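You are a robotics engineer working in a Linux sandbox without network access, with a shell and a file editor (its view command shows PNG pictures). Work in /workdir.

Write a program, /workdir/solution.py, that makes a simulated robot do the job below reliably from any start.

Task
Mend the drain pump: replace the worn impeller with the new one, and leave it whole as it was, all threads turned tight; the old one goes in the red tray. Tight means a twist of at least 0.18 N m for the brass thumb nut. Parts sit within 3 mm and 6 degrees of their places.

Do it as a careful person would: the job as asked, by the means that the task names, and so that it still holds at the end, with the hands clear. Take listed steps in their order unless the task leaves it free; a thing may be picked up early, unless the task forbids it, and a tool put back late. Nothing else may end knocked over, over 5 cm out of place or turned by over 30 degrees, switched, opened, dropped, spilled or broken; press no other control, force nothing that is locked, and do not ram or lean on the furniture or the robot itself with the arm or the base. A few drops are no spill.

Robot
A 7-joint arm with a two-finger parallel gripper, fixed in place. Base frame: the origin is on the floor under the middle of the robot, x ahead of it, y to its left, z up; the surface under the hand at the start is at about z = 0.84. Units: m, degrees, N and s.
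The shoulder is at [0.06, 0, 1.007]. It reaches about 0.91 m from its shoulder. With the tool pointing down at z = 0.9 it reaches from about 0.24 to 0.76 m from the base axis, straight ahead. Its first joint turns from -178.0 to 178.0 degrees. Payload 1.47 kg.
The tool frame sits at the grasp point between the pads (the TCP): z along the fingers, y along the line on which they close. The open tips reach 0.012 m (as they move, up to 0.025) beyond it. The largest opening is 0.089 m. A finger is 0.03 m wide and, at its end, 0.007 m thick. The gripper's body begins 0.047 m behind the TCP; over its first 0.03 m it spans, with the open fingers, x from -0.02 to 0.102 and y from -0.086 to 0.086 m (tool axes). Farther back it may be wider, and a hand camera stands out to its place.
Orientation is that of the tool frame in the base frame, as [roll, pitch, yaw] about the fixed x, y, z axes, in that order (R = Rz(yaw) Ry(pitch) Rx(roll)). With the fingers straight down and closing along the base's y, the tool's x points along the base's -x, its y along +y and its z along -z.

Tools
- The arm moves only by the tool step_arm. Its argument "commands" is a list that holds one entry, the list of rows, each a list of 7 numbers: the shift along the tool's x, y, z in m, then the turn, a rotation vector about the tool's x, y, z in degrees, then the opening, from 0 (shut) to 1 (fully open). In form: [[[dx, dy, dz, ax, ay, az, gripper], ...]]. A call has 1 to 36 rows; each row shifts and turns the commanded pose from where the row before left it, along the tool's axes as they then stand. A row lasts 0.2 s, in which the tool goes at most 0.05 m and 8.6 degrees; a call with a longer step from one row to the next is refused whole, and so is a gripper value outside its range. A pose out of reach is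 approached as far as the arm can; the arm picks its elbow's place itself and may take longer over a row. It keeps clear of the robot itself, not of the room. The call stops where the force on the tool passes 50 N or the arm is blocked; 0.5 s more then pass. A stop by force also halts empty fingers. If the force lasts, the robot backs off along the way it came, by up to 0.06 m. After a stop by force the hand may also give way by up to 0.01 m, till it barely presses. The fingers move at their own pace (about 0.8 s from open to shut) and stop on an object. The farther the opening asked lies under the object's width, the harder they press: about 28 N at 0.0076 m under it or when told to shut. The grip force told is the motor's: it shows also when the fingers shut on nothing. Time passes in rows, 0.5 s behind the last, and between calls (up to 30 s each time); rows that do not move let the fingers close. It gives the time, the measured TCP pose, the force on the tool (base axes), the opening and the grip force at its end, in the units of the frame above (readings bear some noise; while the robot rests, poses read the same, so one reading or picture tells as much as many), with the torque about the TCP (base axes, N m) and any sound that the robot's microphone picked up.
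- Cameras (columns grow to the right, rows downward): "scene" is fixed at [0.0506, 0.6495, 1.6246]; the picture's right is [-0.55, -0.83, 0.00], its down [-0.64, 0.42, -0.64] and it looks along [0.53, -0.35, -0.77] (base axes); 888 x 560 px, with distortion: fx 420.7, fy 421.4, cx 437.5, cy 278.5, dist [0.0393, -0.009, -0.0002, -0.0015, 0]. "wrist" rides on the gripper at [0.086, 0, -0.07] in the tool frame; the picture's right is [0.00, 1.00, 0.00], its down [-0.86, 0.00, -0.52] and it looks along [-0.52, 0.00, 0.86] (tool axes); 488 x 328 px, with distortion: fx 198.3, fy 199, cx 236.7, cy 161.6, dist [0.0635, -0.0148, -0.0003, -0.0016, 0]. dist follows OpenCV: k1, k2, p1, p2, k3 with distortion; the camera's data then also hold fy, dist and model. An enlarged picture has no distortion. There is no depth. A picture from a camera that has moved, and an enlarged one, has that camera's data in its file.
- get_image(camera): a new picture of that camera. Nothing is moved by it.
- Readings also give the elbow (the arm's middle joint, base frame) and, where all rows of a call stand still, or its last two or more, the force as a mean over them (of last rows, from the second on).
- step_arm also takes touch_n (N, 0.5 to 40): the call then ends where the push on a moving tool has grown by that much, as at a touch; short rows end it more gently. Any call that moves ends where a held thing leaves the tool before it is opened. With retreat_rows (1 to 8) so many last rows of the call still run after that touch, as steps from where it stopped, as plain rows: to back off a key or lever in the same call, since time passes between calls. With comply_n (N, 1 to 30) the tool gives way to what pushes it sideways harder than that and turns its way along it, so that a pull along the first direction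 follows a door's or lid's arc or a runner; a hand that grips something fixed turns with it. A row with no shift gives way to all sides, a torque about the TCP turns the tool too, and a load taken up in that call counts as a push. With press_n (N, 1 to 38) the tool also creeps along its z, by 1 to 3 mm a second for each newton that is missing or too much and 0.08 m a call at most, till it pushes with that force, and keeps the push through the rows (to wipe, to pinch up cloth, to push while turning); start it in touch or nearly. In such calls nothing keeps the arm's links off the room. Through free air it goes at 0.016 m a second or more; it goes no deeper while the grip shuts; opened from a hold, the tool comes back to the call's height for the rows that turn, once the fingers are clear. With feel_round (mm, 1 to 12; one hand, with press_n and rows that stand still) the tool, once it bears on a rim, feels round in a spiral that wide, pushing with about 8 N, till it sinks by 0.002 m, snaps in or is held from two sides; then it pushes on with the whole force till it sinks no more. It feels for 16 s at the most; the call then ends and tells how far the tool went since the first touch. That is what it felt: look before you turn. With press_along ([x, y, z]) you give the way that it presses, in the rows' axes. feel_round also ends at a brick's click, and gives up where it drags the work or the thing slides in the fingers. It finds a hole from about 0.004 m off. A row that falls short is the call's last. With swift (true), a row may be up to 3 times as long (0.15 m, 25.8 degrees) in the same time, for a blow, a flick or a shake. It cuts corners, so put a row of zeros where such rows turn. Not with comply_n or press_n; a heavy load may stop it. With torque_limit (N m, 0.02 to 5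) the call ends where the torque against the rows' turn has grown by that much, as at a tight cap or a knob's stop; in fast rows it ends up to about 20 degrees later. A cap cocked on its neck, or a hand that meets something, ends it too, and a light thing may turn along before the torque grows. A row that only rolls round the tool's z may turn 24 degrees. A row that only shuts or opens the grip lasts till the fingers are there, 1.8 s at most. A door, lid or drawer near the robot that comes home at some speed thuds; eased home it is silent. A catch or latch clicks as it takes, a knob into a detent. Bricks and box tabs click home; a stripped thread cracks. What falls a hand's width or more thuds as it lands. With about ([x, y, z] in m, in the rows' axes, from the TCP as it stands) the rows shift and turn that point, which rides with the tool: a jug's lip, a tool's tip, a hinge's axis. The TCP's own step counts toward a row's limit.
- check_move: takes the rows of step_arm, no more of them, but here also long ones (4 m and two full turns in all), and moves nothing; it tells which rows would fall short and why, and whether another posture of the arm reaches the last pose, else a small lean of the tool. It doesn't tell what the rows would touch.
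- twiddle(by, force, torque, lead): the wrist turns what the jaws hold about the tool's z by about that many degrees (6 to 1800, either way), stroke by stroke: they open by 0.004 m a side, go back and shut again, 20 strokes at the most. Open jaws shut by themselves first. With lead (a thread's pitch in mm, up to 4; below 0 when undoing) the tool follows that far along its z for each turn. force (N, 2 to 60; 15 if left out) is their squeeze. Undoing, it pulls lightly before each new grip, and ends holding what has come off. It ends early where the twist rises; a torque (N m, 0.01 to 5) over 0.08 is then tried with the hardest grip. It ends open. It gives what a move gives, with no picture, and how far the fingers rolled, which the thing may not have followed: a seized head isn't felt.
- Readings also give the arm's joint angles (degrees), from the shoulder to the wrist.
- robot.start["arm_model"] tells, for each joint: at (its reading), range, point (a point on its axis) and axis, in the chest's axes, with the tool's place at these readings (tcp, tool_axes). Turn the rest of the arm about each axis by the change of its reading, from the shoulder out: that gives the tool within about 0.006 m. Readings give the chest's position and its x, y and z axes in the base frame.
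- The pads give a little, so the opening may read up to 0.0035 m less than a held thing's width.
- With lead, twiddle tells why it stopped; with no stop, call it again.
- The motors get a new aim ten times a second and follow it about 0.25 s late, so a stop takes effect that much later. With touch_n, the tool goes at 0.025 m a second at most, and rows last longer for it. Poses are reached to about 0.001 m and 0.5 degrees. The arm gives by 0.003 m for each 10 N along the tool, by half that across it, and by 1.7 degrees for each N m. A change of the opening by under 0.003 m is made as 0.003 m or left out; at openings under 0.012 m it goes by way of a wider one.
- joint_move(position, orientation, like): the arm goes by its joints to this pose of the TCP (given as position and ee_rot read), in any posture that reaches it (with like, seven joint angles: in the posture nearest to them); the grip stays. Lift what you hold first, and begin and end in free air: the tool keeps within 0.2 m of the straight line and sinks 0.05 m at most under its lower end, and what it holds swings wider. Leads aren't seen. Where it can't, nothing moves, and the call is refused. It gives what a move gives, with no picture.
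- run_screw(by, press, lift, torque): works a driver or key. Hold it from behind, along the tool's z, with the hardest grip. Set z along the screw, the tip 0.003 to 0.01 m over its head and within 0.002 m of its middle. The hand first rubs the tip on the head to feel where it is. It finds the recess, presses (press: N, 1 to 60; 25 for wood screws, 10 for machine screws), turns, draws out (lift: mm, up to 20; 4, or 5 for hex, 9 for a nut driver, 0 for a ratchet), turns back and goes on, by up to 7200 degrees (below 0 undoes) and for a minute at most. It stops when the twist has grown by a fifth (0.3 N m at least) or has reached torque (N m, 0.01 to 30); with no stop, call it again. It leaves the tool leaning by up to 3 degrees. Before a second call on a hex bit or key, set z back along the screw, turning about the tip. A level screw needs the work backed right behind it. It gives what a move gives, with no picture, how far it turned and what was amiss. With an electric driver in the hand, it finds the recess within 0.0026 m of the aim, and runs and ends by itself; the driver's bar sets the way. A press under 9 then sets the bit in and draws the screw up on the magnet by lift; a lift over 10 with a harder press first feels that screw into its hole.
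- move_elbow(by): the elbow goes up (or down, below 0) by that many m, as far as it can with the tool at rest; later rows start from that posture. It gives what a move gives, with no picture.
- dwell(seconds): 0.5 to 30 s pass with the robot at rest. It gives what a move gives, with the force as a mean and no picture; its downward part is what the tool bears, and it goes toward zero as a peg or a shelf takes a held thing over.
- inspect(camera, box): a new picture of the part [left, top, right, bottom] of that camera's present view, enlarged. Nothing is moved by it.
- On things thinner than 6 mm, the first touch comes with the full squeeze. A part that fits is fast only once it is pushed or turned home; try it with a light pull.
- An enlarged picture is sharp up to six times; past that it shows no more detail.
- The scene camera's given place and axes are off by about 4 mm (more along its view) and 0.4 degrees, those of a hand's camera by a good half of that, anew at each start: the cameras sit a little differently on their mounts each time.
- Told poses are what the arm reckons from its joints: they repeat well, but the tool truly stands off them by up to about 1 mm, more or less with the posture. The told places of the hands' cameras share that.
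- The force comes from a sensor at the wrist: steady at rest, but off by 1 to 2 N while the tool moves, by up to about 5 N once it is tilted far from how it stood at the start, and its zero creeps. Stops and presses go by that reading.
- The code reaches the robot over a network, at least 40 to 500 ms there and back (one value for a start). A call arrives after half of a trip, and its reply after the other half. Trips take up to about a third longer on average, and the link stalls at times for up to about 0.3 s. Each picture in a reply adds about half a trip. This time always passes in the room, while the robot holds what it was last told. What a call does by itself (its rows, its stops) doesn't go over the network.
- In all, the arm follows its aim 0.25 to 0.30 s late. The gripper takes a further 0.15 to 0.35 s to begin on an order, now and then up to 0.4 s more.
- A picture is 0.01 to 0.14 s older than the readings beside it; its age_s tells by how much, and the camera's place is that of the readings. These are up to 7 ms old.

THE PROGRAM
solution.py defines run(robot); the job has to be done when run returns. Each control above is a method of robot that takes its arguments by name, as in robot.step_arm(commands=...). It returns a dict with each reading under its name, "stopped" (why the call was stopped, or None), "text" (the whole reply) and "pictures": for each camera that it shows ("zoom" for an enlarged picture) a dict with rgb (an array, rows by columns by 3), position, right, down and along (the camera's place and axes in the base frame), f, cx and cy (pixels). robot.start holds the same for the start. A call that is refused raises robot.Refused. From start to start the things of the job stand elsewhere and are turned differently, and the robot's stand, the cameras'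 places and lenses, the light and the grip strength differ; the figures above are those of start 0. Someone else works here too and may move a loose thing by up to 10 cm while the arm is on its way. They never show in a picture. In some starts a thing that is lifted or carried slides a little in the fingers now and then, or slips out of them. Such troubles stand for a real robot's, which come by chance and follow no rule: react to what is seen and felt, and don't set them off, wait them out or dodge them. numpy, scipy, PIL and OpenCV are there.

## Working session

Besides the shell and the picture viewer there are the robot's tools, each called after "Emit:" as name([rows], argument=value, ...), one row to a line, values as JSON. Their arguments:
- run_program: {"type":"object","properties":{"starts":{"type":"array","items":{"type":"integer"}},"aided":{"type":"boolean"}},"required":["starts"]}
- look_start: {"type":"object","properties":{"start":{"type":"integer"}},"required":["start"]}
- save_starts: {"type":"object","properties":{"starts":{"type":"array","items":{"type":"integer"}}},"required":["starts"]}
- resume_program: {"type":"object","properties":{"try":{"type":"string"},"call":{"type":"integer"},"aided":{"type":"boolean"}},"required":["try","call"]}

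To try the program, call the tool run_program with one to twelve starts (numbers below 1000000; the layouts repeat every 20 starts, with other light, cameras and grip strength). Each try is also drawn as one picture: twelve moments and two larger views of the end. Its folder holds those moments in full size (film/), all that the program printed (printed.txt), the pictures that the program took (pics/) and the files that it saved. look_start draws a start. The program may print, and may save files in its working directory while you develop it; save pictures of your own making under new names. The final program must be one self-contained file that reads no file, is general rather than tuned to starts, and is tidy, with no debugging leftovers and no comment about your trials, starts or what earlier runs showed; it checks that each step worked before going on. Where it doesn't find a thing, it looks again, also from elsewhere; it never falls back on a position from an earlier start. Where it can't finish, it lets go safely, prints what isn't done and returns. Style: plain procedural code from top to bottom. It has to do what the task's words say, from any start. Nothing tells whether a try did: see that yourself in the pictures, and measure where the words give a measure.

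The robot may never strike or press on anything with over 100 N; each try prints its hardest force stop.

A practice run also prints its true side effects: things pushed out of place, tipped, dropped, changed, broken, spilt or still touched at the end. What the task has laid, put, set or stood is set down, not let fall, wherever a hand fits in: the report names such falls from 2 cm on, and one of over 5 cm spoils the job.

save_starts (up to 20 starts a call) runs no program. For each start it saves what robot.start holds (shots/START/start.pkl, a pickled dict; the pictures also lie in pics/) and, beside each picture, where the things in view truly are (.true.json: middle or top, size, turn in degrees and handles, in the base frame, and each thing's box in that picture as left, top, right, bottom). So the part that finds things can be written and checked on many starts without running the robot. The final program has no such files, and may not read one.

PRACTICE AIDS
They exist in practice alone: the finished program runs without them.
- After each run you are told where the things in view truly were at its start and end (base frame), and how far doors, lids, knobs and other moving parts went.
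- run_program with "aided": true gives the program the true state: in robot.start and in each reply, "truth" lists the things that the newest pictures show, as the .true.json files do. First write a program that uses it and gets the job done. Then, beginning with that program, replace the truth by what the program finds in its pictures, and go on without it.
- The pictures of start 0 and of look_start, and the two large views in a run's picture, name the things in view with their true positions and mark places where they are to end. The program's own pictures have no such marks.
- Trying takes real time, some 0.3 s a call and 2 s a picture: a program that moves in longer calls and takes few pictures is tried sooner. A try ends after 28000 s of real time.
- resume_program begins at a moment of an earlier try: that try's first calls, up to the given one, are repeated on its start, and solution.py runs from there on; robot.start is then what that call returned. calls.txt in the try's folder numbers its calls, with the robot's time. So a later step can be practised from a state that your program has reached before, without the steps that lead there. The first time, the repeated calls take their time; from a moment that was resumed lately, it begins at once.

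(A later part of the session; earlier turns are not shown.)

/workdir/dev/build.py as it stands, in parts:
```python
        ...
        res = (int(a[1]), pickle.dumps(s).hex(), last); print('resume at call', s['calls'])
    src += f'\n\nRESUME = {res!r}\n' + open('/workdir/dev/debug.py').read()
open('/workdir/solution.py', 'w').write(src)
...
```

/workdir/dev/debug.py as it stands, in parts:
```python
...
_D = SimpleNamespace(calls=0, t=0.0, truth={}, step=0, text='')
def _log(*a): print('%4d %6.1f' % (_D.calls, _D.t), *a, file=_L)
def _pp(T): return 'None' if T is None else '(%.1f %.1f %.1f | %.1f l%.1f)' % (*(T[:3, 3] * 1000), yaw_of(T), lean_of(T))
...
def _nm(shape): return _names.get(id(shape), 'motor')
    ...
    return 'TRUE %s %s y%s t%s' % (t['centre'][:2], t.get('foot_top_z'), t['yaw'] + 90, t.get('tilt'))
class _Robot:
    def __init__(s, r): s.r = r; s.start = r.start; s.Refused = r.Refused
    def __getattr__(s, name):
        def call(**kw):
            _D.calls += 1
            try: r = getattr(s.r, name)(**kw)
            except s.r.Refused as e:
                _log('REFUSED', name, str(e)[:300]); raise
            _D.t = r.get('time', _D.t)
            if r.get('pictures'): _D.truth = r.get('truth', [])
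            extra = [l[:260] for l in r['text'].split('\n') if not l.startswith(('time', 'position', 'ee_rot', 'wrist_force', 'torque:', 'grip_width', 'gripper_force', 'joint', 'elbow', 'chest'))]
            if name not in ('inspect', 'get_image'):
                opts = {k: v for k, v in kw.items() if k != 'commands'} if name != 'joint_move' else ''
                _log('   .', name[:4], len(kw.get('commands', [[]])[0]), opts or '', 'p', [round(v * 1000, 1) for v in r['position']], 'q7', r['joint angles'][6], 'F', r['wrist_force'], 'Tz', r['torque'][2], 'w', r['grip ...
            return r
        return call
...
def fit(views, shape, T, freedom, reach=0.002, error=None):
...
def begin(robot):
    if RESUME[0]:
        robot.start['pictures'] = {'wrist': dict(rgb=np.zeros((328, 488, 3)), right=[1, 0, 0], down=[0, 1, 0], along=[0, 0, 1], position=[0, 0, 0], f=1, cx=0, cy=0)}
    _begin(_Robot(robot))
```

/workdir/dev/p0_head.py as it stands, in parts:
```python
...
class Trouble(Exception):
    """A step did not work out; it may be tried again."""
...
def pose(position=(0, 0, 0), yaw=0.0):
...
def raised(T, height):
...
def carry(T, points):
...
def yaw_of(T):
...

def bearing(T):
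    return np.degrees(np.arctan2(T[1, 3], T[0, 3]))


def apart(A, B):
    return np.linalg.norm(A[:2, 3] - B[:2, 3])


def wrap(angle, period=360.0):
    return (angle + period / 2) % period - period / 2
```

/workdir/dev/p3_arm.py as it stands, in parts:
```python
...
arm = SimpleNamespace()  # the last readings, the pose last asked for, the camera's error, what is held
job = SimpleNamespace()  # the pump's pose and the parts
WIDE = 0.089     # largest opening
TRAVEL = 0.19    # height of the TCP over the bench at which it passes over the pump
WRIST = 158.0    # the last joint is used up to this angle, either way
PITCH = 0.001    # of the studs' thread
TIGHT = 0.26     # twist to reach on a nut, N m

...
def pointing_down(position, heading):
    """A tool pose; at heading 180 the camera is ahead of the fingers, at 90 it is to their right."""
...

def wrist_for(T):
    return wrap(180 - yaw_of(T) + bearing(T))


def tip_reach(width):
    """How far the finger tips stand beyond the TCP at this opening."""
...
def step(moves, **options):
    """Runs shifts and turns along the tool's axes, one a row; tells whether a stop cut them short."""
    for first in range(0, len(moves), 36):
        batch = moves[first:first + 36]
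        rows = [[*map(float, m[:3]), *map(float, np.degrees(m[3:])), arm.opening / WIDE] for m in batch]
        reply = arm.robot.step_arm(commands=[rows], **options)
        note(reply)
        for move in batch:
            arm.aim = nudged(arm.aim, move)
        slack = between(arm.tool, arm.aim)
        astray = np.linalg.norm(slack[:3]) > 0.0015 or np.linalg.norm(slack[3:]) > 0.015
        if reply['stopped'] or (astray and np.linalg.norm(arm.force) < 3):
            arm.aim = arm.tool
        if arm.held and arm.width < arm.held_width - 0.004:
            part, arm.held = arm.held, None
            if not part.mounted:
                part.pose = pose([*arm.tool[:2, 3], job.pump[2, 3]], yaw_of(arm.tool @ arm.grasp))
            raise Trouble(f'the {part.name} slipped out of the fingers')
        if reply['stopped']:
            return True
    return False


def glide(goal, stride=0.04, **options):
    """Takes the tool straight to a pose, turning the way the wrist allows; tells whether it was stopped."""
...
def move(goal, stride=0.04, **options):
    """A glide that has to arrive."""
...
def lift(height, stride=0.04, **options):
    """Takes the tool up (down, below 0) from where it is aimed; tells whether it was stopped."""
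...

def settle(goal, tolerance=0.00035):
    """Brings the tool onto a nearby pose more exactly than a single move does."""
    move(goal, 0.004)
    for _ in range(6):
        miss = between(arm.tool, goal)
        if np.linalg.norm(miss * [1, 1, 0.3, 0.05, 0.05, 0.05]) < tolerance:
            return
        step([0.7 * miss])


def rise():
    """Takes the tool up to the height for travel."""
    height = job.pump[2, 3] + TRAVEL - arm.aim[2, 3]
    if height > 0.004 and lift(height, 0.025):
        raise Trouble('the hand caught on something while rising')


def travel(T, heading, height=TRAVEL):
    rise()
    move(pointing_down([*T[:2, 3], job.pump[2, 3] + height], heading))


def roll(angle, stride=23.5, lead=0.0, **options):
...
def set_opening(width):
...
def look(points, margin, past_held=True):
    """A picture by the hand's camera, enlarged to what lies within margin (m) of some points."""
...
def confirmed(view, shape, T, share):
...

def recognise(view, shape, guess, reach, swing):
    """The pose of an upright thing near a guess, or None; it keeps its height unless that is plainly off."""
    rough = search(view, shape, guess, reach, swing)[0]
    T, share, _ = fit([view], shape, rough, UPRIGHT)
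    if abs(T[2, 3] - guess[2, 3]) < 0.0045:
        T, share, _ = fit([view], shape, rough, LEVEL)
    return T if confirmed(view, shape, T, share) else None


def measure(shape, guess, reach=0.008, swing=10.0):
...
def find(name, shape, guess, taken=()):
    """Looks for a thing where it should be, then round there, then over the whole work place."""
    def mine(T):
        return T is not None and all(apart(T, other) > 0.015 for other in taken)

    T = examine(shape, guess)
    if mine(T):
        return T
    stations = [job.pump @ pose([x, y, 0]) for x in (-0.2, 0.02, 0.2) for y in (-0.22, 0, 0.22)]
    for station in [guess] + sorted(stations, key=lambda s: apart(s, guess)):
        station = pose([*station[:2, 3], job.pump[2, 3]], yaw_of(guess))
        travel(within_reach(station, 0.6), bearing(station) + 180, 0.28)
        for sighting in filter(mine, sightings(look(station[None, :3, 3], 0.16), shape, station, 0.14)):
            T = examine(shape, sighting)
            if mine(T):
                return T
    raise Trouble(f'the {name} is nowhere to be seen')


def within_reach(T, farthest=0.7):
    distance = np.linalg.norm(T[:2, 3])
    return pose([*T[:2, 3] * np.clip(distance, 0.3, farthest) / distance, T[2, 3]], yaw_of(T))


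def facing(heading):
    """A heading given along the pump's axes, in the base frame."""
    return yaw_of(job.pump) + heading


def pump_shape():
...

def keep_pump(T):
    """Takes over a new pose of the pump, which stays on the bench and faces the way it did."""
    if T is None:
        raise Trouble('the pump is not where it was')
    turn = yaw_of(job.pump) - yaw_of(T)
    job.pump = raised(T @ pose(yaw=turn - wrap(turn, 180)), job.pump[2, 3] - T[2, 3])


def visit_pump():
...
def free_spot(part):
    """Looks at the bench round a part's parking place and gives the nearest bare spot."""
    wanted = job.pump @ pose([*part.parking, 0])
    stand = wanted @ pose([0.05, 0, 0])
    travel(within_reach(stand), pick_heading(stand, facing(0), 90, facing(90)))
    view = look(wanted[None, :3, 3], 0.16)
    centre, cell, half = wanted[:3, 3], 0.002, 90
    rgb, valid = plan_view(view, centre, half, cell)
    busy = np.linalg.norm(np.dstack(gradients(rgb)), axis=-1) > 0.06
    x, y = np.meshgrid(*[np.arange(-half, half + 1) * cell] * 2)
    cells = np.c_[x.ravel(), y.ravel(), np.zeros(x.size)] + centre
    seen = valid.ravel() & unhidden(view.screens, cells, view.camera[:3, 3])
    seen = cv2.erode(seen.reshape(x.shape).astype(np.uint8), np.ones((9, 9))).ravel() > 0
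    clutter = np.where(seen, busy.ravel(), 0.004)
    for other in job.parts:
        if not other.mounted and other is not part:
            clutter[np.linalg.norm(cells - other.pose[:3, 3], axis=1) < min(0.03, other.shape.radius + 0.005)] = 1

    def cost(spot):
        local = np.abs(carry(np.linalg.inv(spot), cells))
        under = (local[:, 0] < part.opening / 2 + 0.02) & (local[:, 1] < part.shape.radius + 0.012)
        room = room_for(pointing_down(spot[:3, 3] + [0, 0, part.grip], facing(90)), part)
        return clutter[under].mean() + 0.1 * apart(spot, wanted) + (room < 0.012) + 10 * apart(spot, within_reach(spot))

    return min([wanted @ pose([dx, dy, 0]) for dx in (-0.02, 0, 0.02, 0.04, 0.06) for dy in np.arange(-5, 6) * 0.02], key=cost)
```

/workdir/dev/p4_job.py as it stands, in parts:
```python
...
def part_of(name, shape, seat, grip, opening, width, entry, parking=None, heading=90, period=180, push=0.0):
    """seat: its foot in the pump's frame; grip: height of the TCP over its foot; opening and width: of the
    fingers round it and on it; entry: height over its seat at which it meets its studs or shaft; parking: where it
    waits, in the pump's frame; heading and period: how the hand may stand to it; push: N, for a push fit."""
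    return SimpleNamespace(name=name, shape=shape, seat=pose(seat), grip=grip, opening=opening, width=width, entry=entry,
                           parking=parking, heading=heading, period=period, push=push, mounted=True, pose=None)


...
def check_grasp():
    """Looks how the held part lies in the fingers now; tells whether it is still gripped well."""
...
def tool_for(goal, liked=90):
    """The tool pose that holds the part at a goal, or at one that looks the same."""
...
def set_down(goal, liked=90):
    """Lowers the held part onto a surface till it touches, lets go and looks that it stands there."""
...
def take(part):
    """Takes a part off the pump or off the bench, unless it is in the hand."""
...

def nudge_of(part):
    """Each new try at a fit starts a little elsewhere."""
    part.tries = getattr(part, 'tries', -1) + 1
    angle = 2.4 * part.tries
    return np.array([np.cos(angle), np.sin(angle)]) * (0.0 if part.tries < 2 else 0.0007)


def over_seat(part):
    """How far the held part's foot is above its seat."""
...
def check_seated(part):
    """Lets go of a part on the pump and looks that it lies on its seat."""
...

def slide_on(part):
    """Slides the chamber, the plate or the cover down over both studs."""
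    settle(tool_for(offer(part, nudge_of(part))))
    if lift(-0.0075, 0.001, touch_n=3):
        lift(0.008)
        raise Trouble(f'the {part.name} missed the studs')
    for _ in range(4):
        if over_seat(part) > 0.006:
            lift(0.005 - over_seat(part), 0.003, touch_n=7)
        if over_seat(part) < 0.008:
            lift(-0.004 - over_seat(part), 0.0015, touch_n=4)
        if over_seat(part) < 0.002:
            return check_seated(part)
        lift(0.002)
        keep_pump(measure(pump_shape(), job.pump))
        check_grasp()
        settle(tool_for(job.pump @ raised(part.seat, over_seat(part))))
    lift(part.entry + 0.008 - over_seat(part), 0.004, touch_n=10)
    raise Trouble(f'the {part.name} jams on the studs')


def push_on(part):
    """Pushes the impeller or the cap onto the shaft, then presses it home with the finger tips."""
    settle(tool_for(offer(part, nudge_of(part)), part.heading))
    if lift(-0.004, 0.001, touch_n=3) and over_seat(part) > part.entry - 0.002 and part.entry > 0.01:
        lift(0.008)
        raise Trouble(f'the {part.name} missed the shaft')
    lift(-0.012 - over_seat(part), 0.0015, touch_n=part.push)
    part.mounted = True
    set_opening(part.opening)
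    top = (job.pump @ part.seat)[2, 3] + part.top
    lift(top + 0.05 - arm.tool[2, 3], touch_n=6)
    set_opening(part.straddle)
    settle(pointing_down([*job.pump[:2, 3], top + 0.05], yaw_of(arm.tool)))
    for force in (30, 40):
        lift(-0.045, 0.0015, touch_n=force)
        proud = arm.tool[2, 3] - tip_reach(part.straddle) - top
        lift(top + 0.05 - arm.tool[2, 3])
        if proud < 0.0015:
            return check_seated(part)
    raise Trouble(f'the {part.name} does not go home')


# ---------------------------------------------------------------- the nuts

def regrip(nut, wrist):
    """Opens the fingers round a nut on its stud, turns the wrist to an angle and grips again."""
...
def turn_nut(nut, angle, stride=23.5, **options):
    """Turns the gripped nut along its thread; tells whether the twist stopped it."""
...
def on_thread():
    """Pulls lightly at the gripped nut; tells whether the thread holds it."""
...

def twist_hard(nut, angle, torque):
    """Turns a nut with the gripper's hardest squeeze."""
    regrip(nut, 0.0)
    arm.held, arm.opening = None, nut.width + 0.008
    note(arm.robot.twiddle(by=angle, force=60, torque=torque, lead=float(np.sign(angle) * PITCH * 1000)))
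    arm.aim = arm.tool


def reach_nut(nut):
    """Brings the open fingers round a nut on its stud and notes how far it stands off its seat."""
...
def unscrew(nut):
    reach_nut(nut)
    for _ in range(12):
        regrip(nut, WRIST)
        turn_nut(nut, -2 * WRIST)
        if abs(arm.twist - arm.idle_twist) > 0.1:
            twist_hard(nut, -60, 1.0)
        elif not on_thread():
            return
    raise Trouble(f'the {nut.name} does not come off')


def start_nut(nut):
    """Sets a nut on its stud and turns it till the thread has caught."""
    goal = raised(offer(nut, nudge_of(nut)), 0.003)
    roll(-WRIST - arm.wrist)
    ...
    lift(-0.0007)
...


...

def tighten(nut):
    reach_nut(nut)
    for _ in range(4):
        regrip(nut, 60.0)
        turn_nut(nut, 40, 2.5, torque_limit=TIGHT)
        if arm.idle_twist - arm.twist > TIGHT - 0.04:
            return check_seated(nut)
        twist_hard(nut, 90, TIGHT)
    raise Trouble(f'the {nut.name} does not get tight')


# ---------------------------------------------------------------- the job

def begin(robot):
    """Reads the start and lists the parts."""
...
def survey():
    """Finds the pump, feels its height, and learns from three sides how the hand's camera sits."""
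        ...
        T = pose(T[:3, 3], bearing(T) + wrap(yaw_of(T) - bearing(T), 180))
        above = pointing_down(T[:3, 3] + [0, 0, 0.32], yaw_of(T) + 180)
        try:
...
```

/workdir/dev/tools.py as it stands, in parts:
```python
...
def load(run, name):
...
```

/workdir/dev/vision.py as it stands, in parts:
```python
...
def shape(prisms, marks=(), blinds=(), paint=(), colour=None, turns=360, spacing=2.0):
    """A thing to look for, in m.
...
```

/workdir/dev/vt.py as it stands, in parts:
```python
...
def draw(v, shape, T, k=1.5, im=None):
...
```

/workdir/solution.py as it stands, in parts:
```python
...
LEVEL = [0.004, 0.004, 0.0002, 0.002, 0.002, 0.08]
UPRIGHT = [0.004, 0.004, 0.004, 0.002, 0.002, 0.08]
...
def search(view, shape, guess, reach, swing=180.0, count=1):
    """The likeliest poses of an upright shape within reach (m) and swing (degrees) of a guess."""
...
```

```bash
cd /workdir/dev; cat > ed.py <<'E'
def sub(f, a, b):
    f='/workdir/dev/'+f
    s=open(f).read(); assert s.count(a)==1, (f,a,s.count(a)); open(f,'w').write(s.replace(a,b))
def func(f, name, text):
    """replace a whole top-level function"""
    import re
    f='/workdir/dev/'+f
    s=open(f).read(); m=re.search(r'^def %s\(.*?(?=^\S|\Z)' % name, s, re.S|re.M); 
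    i=m.start(); j=re.compile(r'\n\n\n(?=\S)|\Z').search(s,i).start()
    s=s[:i]+text.strip('\n')+s[j:] if text else s[:i]+s[j+3:]
    open(f,'w').write(s if s.endswith('\n') else s+'\n')
E
python - <<'E'
from ed import *
func('p0_head.py','bearing','')
sub('p3_arm.py',"TRAVEL = 0.19 ","TRAVEL = 0.18 ")
sub('p3_arm.py',"TIGHT = 0.26 ","TIGHT = 0.28 ")
sub('p3_arm.py','''def wrist_for(T):''','''def bearing(T):
    x, y = T[:2, 3] - arm.shoulder[:2]
    return np.degrees(np.arctan2(y, x))


def within_reach(T):
    """T, or the pose nearest to it at its height that a tool pointing down reaches."""
    way = T[:2, 3] - arm.shoulder[:2]
    farthest = 0.076 + np.sqrt(0.635 ** 2 - (T[2, 3] + 0.247 - arm.shoulder[2]) ** 2)
    distance = np.linalg.norm(way)
    return pose([*way * (np.clip(distance, 0.21, farthest) / distance - 1), 0]) @ T


def wrist_for(T):''')
s=open('p3_arm.py').read(); i=s.rindex('def within_reach(T, farthest'); j=s.index('def facing'); open('p3_arm.py','w').write(s[:i]+s[j:])
func('p3_arm.py','rise','''
def rise():
    """Takes the tool up to the height for travel."""
    height = job.pump[2, 3] + TRAVEL - arm.aim[2, 3]
    if height > 0.004 and glide(within_reach(raised(arm.aim, height)), 0.025):
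        raise Trouble('the hand caught on something while rising')
''')
func('p3_arm.py','travel','''
def travel(T, heading, height=TRAVEL):
    rise()
    move(within_reach(pointing_down([*T[:2, 3], job.pump[2, 3] + height], heading)), 0.02 if arm.held else 0.04)
''')
sub('p3_arm.py',"travel(within_reach(station, 0.6), bearing","travel(station, bearing")
sub('p3_arm.py',"travel(within_reach(stand), pick","travel(stand, pick")
sub('p3_arm.py',"10 * apart(spot, within_reach(spot))","10 * apart(spot, within_reach(raised(spot, 0.1)))")
func('p3_arm.py','recognise','''
def recognise(view, shape, guess, reach, swing):
    """The pose of an upright thing near a guess, or None; it keeps its height unless that is plainly off."""
    fits = [(start, *fit([view], shape, start, UPRIGHT)[:2]) for start in (guess, search(view, shape, guess, reach, swing)[0])]
    start, T, share = max(fits, key=lambda f: f[2])
    if abs(T[2, 3] - guess[2, 3]) < 0.0045:
        T, share, _ = fit([view], shape, start, LEVEL)
    return T if confirmed(view, shape, T, share) else None
''')
func('p3_arm.py','keep_pump','''
def keep_pump(T):
    """Takes over a new pose of the pump, which stays level on the bench and faces the way it did."""
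    if T is None:
        raise Trouble('the pump is not where it was')
    x, y, _ = carry(T, [0, 0, 0.1])
    job.pump = pose([x, y, job.pump[2, 3]], facing(wrap(yaw_of(T) - facing(0), 180)))
''')
sub('p3_arm.py','''def settle(goal''','''def sink(height, force):
    """Lowers the tool to a height, or till something bears it; mere rubbing only holds it up for a moment."""
    for _ in range(6):
        before = arm.tool[2, 3]
        if not lift(height - arm.aim[2, 3], 0.0015, touch_n=force) or before - arm.tool[2, 3] < 0.001:
            return


def press(force):
    """Presses down on what the tool touches, using the arm's give as a spring."""
    idle = arm.force[2]
    for _ in range(6):
        missing = force - (arm.force[2] - idle)
        if missing < 3 or lift(-min(missing, 20) * GIVE, 0.0015):
            return


def settle(goal''')
sub('p3_arm.py',"PITCH = 0.001 ","GIVE = 0.0003    # how far the arm gives along the tool, m per N\nPITCH = 0.001 ")
func('p4_job.py','slide_on','''
def slide_on(part):
    """Slides the chamber, the plate or the cover down over both studs."""
    settle(tool_for(offer(part)))
    sink(arm.tool[2, 3] - over_seat(part) - 0.004, 4)
    if over_seat(part) > 0.002:
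        lift(part.entry + 0.008 - over_seat(part), 0.004, touch_n=10)
        raise Trouble(f'the {part.name} does not slide down the studs')
    check_seated(part)
''')
func('p4_job.py','push_on','''
def push_on(part):
    """Pushes the impeller or the cap onto the shaft, then presses it home with the finger tips."""
    settle(tool_for(offer(part), part.heading))
    sink(arm.tool[2, 3] - over_seat(part) + part.entry - 0.005, 4)
    if over_seat(part) > part.entry - 0.002 and part.entry > 0.01:
        lift(0.008)
        raise Trouble(f'the {part.name} missed the shaft')
    lift(-0.004 - over_seat(part), 0.0015, touch_n=16)
    part.mounted = True
    set_opening(part.opening)
    top = (job.pump @ part.seat)[2, 3] + part.top
    lift(top + 0.05 - arm.tool[2, 3], touch_n=6)
    set_opening(part.straddle)
    settle(pointing_down([*job.pump[:2, 3], top + 0.05], yaw_of(arm.tool)), 0.0007)
    lift(-0.03, 0.002, touch_n=3)
    press(40)
    proud = arm.tool[2, 3] - tip_reach(part.straddle) - top
    lift(top + 0.05 - arm.aim[2, 3])
    if proud > 0.0015:
        raise Trouble(f'the {part.name} does not go home')
    check_seated(part)
''')
func('p4_job.py','nudge_of','')
func('p4_job.py','offer','''
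def offer(part):
    """Holds a part just over its studs or shaft and looks at both; gives the pose from which to lower it.

    Each new try at a fit starts a little elsewhere."""
    for _ in range(4):
        take(part)
        visit_pump()
        move(tool_for(job.pump @ raised(part.seat, part.entry + 0.008), part.heading), touch_n=4)
        keep_pump(measure(pump_shape(), job.pump))
        if check_grasp():
            break
        set_down(free_spot(part))
    else:
        raise Trouble(f'the {part.name} keeps sliding in the fingers')
    aside = pose(yaw=137.5 * part.tries)[:2, 0] * 0.0005 * np.sqrt(max(0, part.tries - 1))
    part.tries += 1
    return job.pump @ pose([*aside, part.entry + 0.0025]) @ part.seat
''')
sub('p4_job.py',"raised(offer(nut, nudge_of(nut)), 0.003)","raised(offer(nut), 0.003)")
sub('p4_job.py',"mounted=True, pose=None)","mounted=True, pose=None, tries=0)")
func('p4_job.py','twist_hard','')
sub('p4_job.py','''        if abs(arm.twist - arm.idle_twist) > 0.1:
            twist_hard(nut, -60, 1.0)
        elif not on_thread():
''','''        if not on_thread():
''')
func('p4_job.py','tighten','''
def tighten(nut):
    """Turns a nut on in small steps, reading the twist at rest after each."""
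    reach_nut(nut)
    regrip(nut, 0.0)
    most = 0.0
    while most < TIGHT and arm.wrist < 140:
        turn_nut(nut, 3.0)
        most = max(most, arm.twist - arm.idle_twist)
    if most < 0.8 * TIGHT:
        raise Trouble(f'the {nut.name} does not get tight')
    check_seated(nut)
''')
sub('p4_job.py',"    arm.aim = arm.tool\n    arm.lens","    arm.aim = arm.tool\n    arm.shoulder = np.add(robot.start['chest position'], robot.start['arm_model']['point'][0])\n    arm.lens")
sub('p4_job.py',"above = pointing_down(T[:3, 3] + [0, 0, 0.32], yaw_of(T) + 180)","above = within_reach(pointing_down(T[:3, 3] + [0, 0, 0.3], yaw_of(T) + 180))")
sub('debug.py',"        robot.start['pictures'] =","        robot.start['arm_model'] = dict(point=[[0.06, 0, 0]])\n        robot.start['pictures'] =")
sub('debug.py',"            try: r = getattr(s.r, name)(**kw)","            try: r = _inject(s.r, name, kw)")
sub('debug.py',"class _Robot:",'''_S = SimpleNamespace(left=None, rate=0.0, rng=np.random.default_rng(1), was=None, draw=None)
def _inject(r, name, kw):
    free = getattr(arm, 'held', None) is not None and (not arm.held.mounted)
    if not free: _S.was = None
    elif _S.was is not arm.held:
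        _S.was = arm.held; _S.left = _S.draw() if _S.rng.random() < _S.rate else None
    if name == 'step_arm' and free and _S.left is not None:
        rows = kw['commands'][0]
        for k, row in enumerate(rows):
            _S.left -= np.linalg.norm(row[:3])
            if _S.left <= 0:
                _S.left = None
                more = [[*x[:6], min(1.0, (arm.width + 0.012) / WIDE)] for x in rows[k:k + 2]]
                r.step_arm(**{**kw, 'commands': [rows[:k] + more]})
                out = dict(r.step_arm(commands=[[[0, 0, 0.0, 0, 0, 0, 0]]])); out['stopped'] = 'injected'
                _log('INJECTED', arm.held.name, _pp(np.linalg.inv(job.pump) @ pose(out['position'])))
                return out
    return getattr(r, name)(**kw)
class _Robot:''')
E
cat > exp_drop.py <<'E'
def run(robot):
    begin(robot)
    _S.rng = np.random.default_rng(int(abs(robot.start['position'][1]) * 1e4))
    survey()
    _S.rate = 1.0
    def truth_of(part):
        key = _nm(part.shape); seen = {}
        arm.robot.get_image(camera='scene'); a = _D.truth
        arm.robot.get_image(camera='wrist')
        c = [t for t in a + _D.truth if key in t['name'] and 'centre' in t]
        if key == 'nut':
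            other = [n for n in job.nuts if n is not part][0]; o = (job.pump @ other.seat if other.mounted else other.pose)[:3, 3]
            c = [t for t in c if np.linalg.norm(np.array(t['centre']) - o - [0, 0, 0.01]) > 0.012]
        return c[-1] if c else None
    for part in [*job.nuts, job.cover, job.plate, job.chamber, job.cap, job.worn, job.new]:
        for k in range(4):
            off = part.mounted
            _S.draw = (lambda: _S.rng.uniform(0.0, 0.13)) if off else (lambda: _S.rng.uniform(0.03, 0.33))
            try:
                spot = free_spot(part) if off else None
                take(part)
                if off: set_down(spot)
                else:
                    travel(job.pump @ part.seat, facing(90)); lift(-0.02); lift(0.02); set_down(free_spot(part))
            except Trouble as e:
                if 'slipped' not in str(e): print(part.name, 'trouble', e); break
            else: break
            drop = carry(np.linalg.inv(job.pump), arm.tool[:3, 3])
            set_opening(WIDE); here = arm.tool.copy(); ns = []
            for h in (135, 225):
                travel(here, facing(h), 0.27); look(np.array([[*here[:2, 3], 0.84]]), 0.16); ns.append(_D.calls)
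            t = truth_of(part)
            if t is None: print(part.name, 'drop', np.round(drop * 1000), 'NOT SEEN'); part.pose = pose([2, 2, 0.84]); break
            T = pose(t['centre']); local = carry(np.linalg.inv(job.pump), t['centre'])
            if local[2] > -0.02:
                for h in (90, 180):
                    travel(T, facing(h), 0.2); look(T[None, :3, 3], part.shape.radius + 0.02); ns.append(_D.calls)
            print(part.name, 'drop', np.round(drop * 1000), 'lies', np.round(local * 1000), 'tilt', t['tilt'], 'z', t['foot_top_z'], ns)
            part.pose = pose([*t['centre'][:2], t['foot_top_z'][0]], t['yaw'] + 90)
            if local[2] > 0.08 and part is not job.new:
                if np.linalg.norm(local[:2] - part.seat[:2, 3]) < 0.005 and t['tilt'] < 6: part.mounted = True; continue
                return
            if t['tilt'] > 3 or t['foot_top_z'][0] > 0.8415 or (abs(local[0]) < 0.11 and abs(local[1]) < 0.14) or (off and part is job.worn): break
        if part.mounted: return
E
EXP=drop python build.py; python -c "
import pickle;s=pickle.load(open('/workdir/shots/3/start.pkl','rb'));print([k for k in s]);print(s['chest position'])"; python -m pyflakes /workdir/solution.py
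```

```text
['stopped', 'text', 'time', 'position', 'ee_rot', 'wrist_force', 'torque', 'grip_width', 'gripper_force', 'joint angles', 'elbow', 'chest position', 'chest axes', 'pictures', 'arm_model']
[-0.0002, 0.0001, 1.007]
python3.13: No module named pyflakes
```

Emit:
run_program(starts=[27,29,33,35,36,38,45,59], aided=true)

```text
start 27: the program ran to its end; ended at 388 s after 238 calls; force stops 0; side effects: none; picture: runs/017_start27/film.png
truly, at the start (base frame, m): new impeller middle [0.56, 0.42, 0.852], turned -70.0 degrees; red pump gasket middle [0.58, 0.22, 0.921], turned -90.0 degrees; grey pump chamber middle [0.58, 0.218, 0.937], turned -90.0 degrees; cream wear plate middle [0.58, 0.22, 0.954], turned -90.0 degrees; blue pump cover middle [0.58, 0.22, 0.97], turned -90.0 degrees; brass thumb nut middle [0.58, 0.268, 0.973], turned -90.0 degrees; brass thumb nut middle [0.58, 0.172, 0.973], turned -90.0 degrees; pump scrap top [0.551, 0.007, 0.844], turned -104.0 degrees
truly, at the end (base frame, m): 
truly, parts that move: spray bottle trigger turns from 0 (shut) to 20 (open) degrees: -0 at the start, -0 to -0 on the way, -0 at the end; stud press lever turns from 0 (shut) to 38 (open) degrees: -0 at the start, -0 to -0 on the way, -0 at the end; bag sealer arm turns from 0 (shut) to 24 (open) degrees: -0 at the start, -0 to -0 on the way, -0 at the end
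left nut drop [-78.  62. 183.] NOT SEEN
right nut drop [-12. -52. 185.] NOT SEEN
cover drop [-80. -50. 180.] NOT SEEN
wear plate drop [  0.  -1. 179.] NOT SEEN
chamber trouble the pump is nowhere to be seen

start 29: the program ran to its end; ended at 594 s after 417 calls; force stops 0; side effects: pump worn was dropped, not set down; picture: runs/017_start29/film.png
truly, at the start (base frame, m): new impeller middle [0.61, 0.37, 0.852], turned -70.0 degrees; red pump gasket middle [0.63, 0.17, 0.921], turned -90.0 degrees; grey pump chamber middle [0.63, 0.168, 0.937], turned -90.0 degrees; cream wear plate middle [0.63, 0.17, 0.954], turned -90.0 degrees; blue pump cover middle [0.63, 0.17, 0.97], turned -90.0 degrees; brass thumb nut middle [0.63, 0.218, 0.973], turned -90.0 degrees; brass thumb nut middle [0.63, 0.122, 0.973], turned -90.0 degrees; pump scrap top [0.627, -0.027, 0.844], turned -78.0 degrees; drain pump motor middle [0.63, 0.17, 0.905], turned -90.0 degrees
truly, at the end (base frame, m): 
left nut drop [-12.  50. 185.] lies [-4. 67. 24.] tilt 52 z [0.844, 0.884] [87, 89, 93, 95]
right nut drop [-91. -77. 181.] lies [ -81. -185.   14.] tilt 90 z [0.835, 0.872] [162, 164, 168, 170]
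cover drop [-97. -59. 179.] lies [-205.  -57.   17.] tilt 126 z [0.816, 0.898] [191, 193, 197, 199]
wear plate drop [-35.  15. 179.] lies [-95. -41.   3.] tilt 0 z [0.84, 0.846] [225, 227, 231, 233]
chamber drop [ -0.   1. 181.] lies [-0. -2. 97.] tilt 0 z [0.924, 0.951] [258, 260, 264, 266]
chamber drop [-33.  22. 179.] lies [-204.   24.   13.] tilt 0 z [0.84, 0.867] [292, 294, 298, 300]
chamber drop [-129.   16.  179.] NOT SEEN
cap drop [ -1.  -0. 180.] NOT SEEN
worn impeller drop [-58. -51. 180.] NOT SEEN
new impeller drop [-24. 199. 110.] NOT SEEN

start 33: the program ran to its end; ended at 850 s after 508 calls; force stops 0; side effects: pump worn was dropped, not set down; picture: runs/017_start33/film.png
truly, at the start (base frame, m): new impeller middle [0.61, 0.27, 0.852], turned -70.0 degrees; red pump gasket middle [0.63, 0.07, 0.921], turned -90.0 degrees; grey pump chamber middle [0.63, 0.068, 0.937], turned -90.0 degrees; cream wear plate middle [0.63, 0.07, 0.954], turned -90.0 degrees; blue pump cover middle [0.63, 0.07, 0.97], turned -90.0 degrees; brass thumb nut middle [0.63, 0.118, 0.973], turned -90.0 degrees; brass thumb nut middle [0.63, 0.022, 0.973], turned -90.0 degrees; pump scrap top [0.622, -0.125, 0.844], turned -81.0 degrees; drain pump motor middle [0.63, 0.07, 0.905], turned -90.0 degrees
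truly, at the end (base frame, m): 
truly, parts that move: spray bottle trigger turns from 0 (shut) to 20 (open) degrees: -0 at the start, -0 to -0 on the way, -0 at the end; stud press lever turns from 0 (shut) to 38 (open) degrees: -0 at the start, -0 to -0 on the way, -0 at the end
left nut drop [-116.   67.  183.] lies [-116.   67.   10.] tilt 0 z [0.84, 0.86] [89, 91, 95, 97]
left nut drop [-116.   67.  110.] lies [-117.   68.   10.] tilt 0 z [0.84, 0.86] [119, 121, 125, 127]
left nut drop [-20.  50. 179.] lies [-29.  53.  23.] tilt 0 z [0.853, 0.873] [152, 154, 158, 160]
right nut drop [-13. -52. 186.] lies [-54. -67.  23.] tilt 180 z [0.853, 0.873] [223, 225, 229, 231]
cover drop [-48. -29. 180.] lies [-100.  -32.   17.] tilt 128 z [0.825, 0.889] [257, 259, 263, 265]
wear plate drop [-37.  10. 180.] lies [-84.  45.  10.] tilt 166 z [0.839, 0.861] [291, 293, 297, 299]
chamber drop [  1.   1. 180.] lies [-1. -2. 97.] tilt 0 z [0.924, 0.951] [318, 320, 324, 326]
chamber drop [ -0.   1. 180.] lies [ 1. -2. 97.] tilt 0 z [0.924, 0.951] [347, 349, 353, 355]
chamber drop [  0.   1. 168.] lies [ 0. -3. 97.] tilt 0 z [0.924, 0.951] [380, 382, 386, 388]
chamber drop [-48.  31. 180.] lies [-129.   24.   17.] tilt 172 z [0.837, 0.877] [408, 410, 414, 416]
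cap drop [-45. -37. 181.] NOT SEEN
worn impeller drop [-42. -42. 179.] NOT SEEN
new impeller drop [-21. 200. 111.] NOT SEEN

start 35: the program ran to its end; ended at 490 s after 333 calls; force stops 0; side effects: pump chamber is still touched; picture: runs/017_start35/film.png
truly, at the start (base frame, m): new impeller middle [0.61, 0.32, 0.852], turned -70.0 degrees; red pump gasket middle [0.63, 0.12, 0.921], turned -90.0 degrees; grey pump chamber middle [0.63, 0.118, 0.937], turned -90.0 degrees; cream wear plate middle [0.63, 0.12, 0.954], turned -90.0 degrees; blue pump cover middle [0.63, 0.12, 0.97], turned -90.0 degrees; brass thumb nut middle [0.63, 0.168, 0.973], turned -90.0 degrees; brass thumb nut middle [0.63, 0.072, 0.973], turned -90.0 degrees; pump scrap top [0.624, -0.078, 0.844], turned -86.0 degrees
truly, at the end (base frame, m): 
truly, parts that move: spray bottle trigger turns from 0 (shut) to 20 (open) degrees: -0 at the start, -0 to -0 on the way, -0 at the end
left nut drop [-124.   70.  179.] lies [-123.   69.   10.] tilt 0 z [0.84, 0.86] [86, 88, 92, 94]
left nut drop [-35.  53. 179.] lies [-53.  56.  23.] tilt 0 z [0.853, 0.873] [119, 121, 125, 127]
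right nut drop [-54. -65. 183.] lies [-54. -63.  23.] tilt 0 z [0.853, 0.873] [194, 196, 200, 202]
cover drop [-130.  -79.  180.] lies [-177.  -61.   13.] tilt 0 z [0.84, 0.866] [222, 224, 228, 230]
cover drop [-52. -19. 180.] NOT SEEN
wear plate drop [-132.   35.  180.] NOT SEEN
chamber drop [ -1.   0. 179.] NOT SEEN
cap trouble the hand met something on its way

start 36: the program ran to its end; ended at 656 s after 462 calls; force stops 0; side effects: pump worn was dropped, not set down; picture: runs/017_start36/film.png
truly, at the start (base frame, m): new impeller middle [0.56, 0.42, 0.852], turned -70.0 degrees; red pump gasket middle [0.58, 0.22, 0.921], turned -90.0 degrees; grey pump chamber middle [0.58, 0.218, 0.937], turned -90.0 degrees; cream wear plate middle [0.58, 0.22, 0.954], turned -90.0 degrees; blue pump cover middle [0.58, 0.22, 0.97], turned -90.0 degrees; brass thumb nut middle [0.58, 0.268, 0.973], turned -90.0 degrees; brass thumb nut middle [0.58, 0.172, 0.973], turned -90.0 degrees; pump scrap top [0.535, 0.012, 0.844], turned -99.0 degrees; red tray middle [0.535, 0.012, 0.852], turned -99.0 degrees
truly, at the end (base frame, m): new impeller middle [0.561, 0.324, 0.848], turned -102.0 degrees; red pump gasket middle [0.58, 0.22, 0.921], turned -90.0 degrees; grey pump chamber middle [0.473, 0.286, 0.857], turned -119.0 degrees; cream wear plate middle [0.489, 0.231, 0.85], turned -112.0 degrees; blue pump cover middle [0.494, 0.172, 0.853], turned -73.0 degrees; yellow shaft cap middle [0.49, 0.231, 0.849], turned 166.0 degrees; brass thumb nut middle [0.478, 0.285, 0.85], turned 125.0 degrees; brass thumb nut middle [0.475, 0.133, 0.85], turned 105.0 degrees; worn impeller middle [0.505, 0.125, 0.854], turned -164.0 degrees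; pump scrap top [0.535, 0.012, 0.844], turned -99.0 degrees; drain pump motor middle [0.58, 0.22, 0.905], turned -90.0 degrees; green spares tray middle [0.56, 0.42, 0.847], turned -90.0 degrees; press stud middle [0.68, 0.52, 0.842], turned 90.0 degrees; press stud middle [0.68, 0.555, 0.842], turned 90.0 degrees; sponge middle [0.83, 0.4, 0.856]; press stud middle [0.68, 0.59, 0.842], turned 90.0 degrees
truly, parts that move: bag sealer arm turns from 0 (shut) to 24 (open) degrees: -0 at the start, -0 to -0 on the way, -0 at the end
left nut drop [-105.   65.  181.] lies [-103.   65.   10.] tilt 0 z [0.84, 0.86] [81, 83, 87, 89]
right nut drop [-108.  -82.  183.] lies [-104.  -83.   10.] tilt 0 z [0.84, 0.86] [153, 155, 159, 161]
cover drop [-112.  -70.  180.] lies [-87. -46.  23.] tilt 26 z [0.832, 0.895] [187, 189, 193, 195]
wear plate drop [  0.  -1. 180.] lies [ -1.   0. 114.] tilt 0 z [0.951, 0.957] [220, 222, 226, 228]
wear plate drop [-112.   30.  180.] lies [-142.   23.    3.] tilt 0 z [0.84, 0.846] [254, 256, 260, 262]
wear plate drop [-141.   23.  159.] lies [-146.   21.    3.] tilt 0 z [0.84, 0.846] [287, 289, 293, 295]
wear plate drop [-73.   9. 179.] lies [-83.  15.  17.] tilt 16 z [0.836, 0.878] [320, 322, 326, 328]
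chamber drop [-96.  61. 179.] lies [-114.   63.   23.] tilt 23 z [0.833, 0.893] [349, 351, 355, 357]
cap drop [-54. -26. 180.] lies [-90.  11.   9.] tilt 103 z [0.836, 0.861] [378, 380, 384, 386]
worn impeller drop [-80. -79. 180.] lies [-75. -95.  14.] tilt 0 z [0.846, 0.862] [413, 415, 419, 421]
new impeller drop [-11. 109. 179.] lies [-19. 104.   8.] tilt 0 z [0.84, 0.856] [443, 445, 449, 451]

start 38: the program ran to its end; ended at 671 s after 413 calls; force stops 0; side effects: pump worn was dropped, not set down; picture: runs/017_start38/film.png
truly, at the start (base frame, m): new impeller middle [0.56, 0.12, 0.852], turned -70.0 degrees; red pump gasket middle [0.58, -0.08, 0.921], turned -90.0 degrees; grey pump chamber middle [0.58, -0.082, 0.937], turned -90.0 degrees; cream wear plate middle [0.58, -0.08, 0.954], turned -90.0 degrees; blue pump cover middle [0.58, -0.08, 0.97], turned -90.0 degrees; brass thumb nut middle [0.58, -0.032, 0.973], turned -90.0 degrees; brass thumb nut middle [0.58, -0.128, 0.973], turned -90.0 degrees; pump scrap top [0.516, -0.288, 0.844], turned -103.0 degrees; green spares tray middle [0.56, 0.12, 0.847], turned -90.0 degrees; stud press lever middle [0.756, 0.31, 1.162], turned to -0.0 degrees (shut 0.0, open 38.0)
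truly, at the end (base frame, m): new impeller middle [0.562, 0.119, 0.852], turned -70.0 degrees; red pump gasket middle [0.579, -0.079, 0.921], turned -90.0 degrees; grey pump chamber middle [0.493, -0.063, 0.864], turned -81.0 degrees; cream wear plate middle [0.489, -0.053, 0.849], turned -106.0 degrees; blue pump cover middle [0.411, -0.131, 0.857], turned -3.0 degrees; yellow shaft cap middle [0.503, -0.068, 0.856], turned -151.0 degrees; brass thumb nut middle [0.476, -0.011, 0.85], turned -120.0 degrees; brass thumb nut middle [0.502, -0.152, 0.85], turned 179.0 degrees; worn impeller middle [0.516, -0.13, 0.865], turned -85.0 degrees; pump scrap top [0.516, -0.288, 0.844], turned -103.0 degrees; green spares tray middle [0.56, 0.12, 0.847], turned -90.0 degrees; press stud middle [0.68, 0.22, 0.842], turned 90.0 degrees; drain pump motor middle [0.579, -0.079, 0.905], turned -90.0 degrees; press stud middle [0.68, 0.255, 0.842], turned 90.0 degrees; press stud middle [0.68, 0.29, 0.842], turned 90.0 degrees; press stud middle [0.68, 0.325, 0.842], turned 90.0 degrees
truly, parts that move: stud press lever turns from 0 (shut) to 38 (open) degrees: -0 at the start, -0 to -0 on the way, -0 at the end; spray bottle trigger turns from 0 (shut) to 20 (open) degrees: -0 at the start, -0 to -0 on the way, -0 at the end; bag sealer arm turns from 0 (shut) to 24 (open) degrees: -0 at the start, -0 to -0 on the way, -0 at the end
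left nut drop [ -9.  50. 186.] lies [-104.   69.   10.] tilt 180 z [0.84, 0.86] [77, 79, 83, 85]
right nut drop [-79. -73. 183.] lies [-78. -72.  10.] tilt 0 z [0.84, 0.86] [146, 148, 152, 154]
cover drop [-96. -58. 180.] lies [-136.  -46.   17.] tilt 126 z [0.816, 0.898] [174, 176, 180, 182]
wear plate drop [ -0.  -1. 180.] lies [  0.  -1. 114.] tilt 0 z [0.951, 0.957] [207, 209, 213, 215]
wear plate drop [ -1.   1. 180.] lies [ -1.  -0. 114.] tilt 0 z [0.951, 0.957] [236, 238, 242, 244]
wear plate drop [-93.  26. 180.] lies [-88.  19.   9.] tilt 12 z [0.836, 0.862] [270, 272, 276, 278]
chamber drop [-32.  20. 180.] lies [-86.  16.  24.] tilt 167 z [0.837, 0.892] [298, 300, 304, 306]
cap drop [-48.  30. 180.] lies [-76.  11.  16.] tilt 100 z [0.844, 0.867] [333, 335, 339, 341]
worn impeller drop [-88. -76. 180.] lies [-64. -51.  25.] tilt 14 z [0.851, 0.879] [368, 370, 374, 376]
new impeller drop [-21. 200. 158.] lies [-18. 198.  12.] tilt 0 z [0.844, 0.86] [395, 397, 401, 403]

start 45: the program ran to its end; ended at 438 s after 240 calls; force stops 0; side effects: none; picture: runs/017_start45/film.png
truly, at the start (base frame, m): new impeller middle [0.622, -0.17, 0.852], turned -115.0 degrees; red pump gasket middle [0.495, -0.325, 0.921], turned -135.0 degrees; grey pump chamber middle [0.493, -0.327, 0.937], turned -135.0 degrees; cream wear plate middle [0.495, -0.325, 0.954], turned -135.0 degrees; blue pump cover middle [0.495, -0.325, 0.97], turned -135.0 degrees; brass thumb nut middle [0.529, -0.291, 0.973], turned -135.0 degrees; brass thumb nut middle [0.461, -0.359, 0.973], turned -135.0 degrees; pump scrap top [0.352, -0.442, 0.844], turned -135.0 degrees; red tray middle [0.352, -0.442, 0.852], turned -135.0 degrees
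truly, at the end (base frame, m): 
truly, parts that move: spray bottle trigger turns from 0 (shut) to 20 (open) degrees: -0 at the start, -0 to -0 on the way, -0 at the end; stud press lever turns from 0 (shut) to 38 (open) degrees: -0 at the start, -0 to -0 on the way, -0 at the end; stud press ram slides from 0 (shut) to 46 (open) mm: -0 at the start, -0 to -0 on the way, -0 at the end
left nut drop [-49.  57. 183.] lies [ 14. 134.  13.] tilt 90 z [0.837, 0.87] [79, 81, 85, 87]
right nut drop [-70. -71. 182.] NOT SEEN
cover drop [  0.   1. 180.] NOT SEEN
wear plate trouble the wear plate is nowhere to be seen
chamber trouble the pump is nowhere to be seen

start 59: the program ran to its end; ended at 325 s after 193 calls; force stops 0; side effects: pump cover is still touched; picture: runs/017_start59/film.png
truly, at the start (base frame, m): new impeller middle [0.56, 0.12, 0.852], turned -70.0 degrees; red pump gasket middle [0.58, -0.08, 0.921], turned -90.0 degrees; grey pump chamber middle [0.58, -0.082, 0.937], turned -90.0 degrees; cream wear plate middle [0.58, -0.08, 0.954], turned -90.0 degrees; blue pump cover middle [0.58, -0.08, 0.97], turned -90.0 degrees; brass thumb nut middle [0.58, -0.032, 0.973], turned -90.0 degrees; brass thumb nut middle [0.58, -0.128, 0.973], turned -90.0 degrees; pump scrap top [0.541, -0.291, 0.844], turned -88.0 degrees; drain pump motor middle [0.58, -0.08, 0.905], turned -90.0 degrees; green spares tray middle [0.56, 0.12, 0.847], turned -90.0 degrees; red tray middle [0.541, -0.291, 0.852], turned -88.0 degrees
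truly, at the end (base frame, m): 
truly, parts that move: spray bottle trigger turns from 0 (shut) to 20 (open) degrees: -0 at the start, -0 to -0 on the way, -0 at the end; stud press lever turns from 0 (shut) to 38 (open) degrees: -0 at the start, -0 to -0 on the way, -0 at the end
left nut drop [-77.  61. 183.] NOT SEEN
right nut drop [-121.  -87.  181.] NOT SEEN
cover drop [-33. -19. 179.] NOT SEEN
wear plate trouble the hand met something on its way
```

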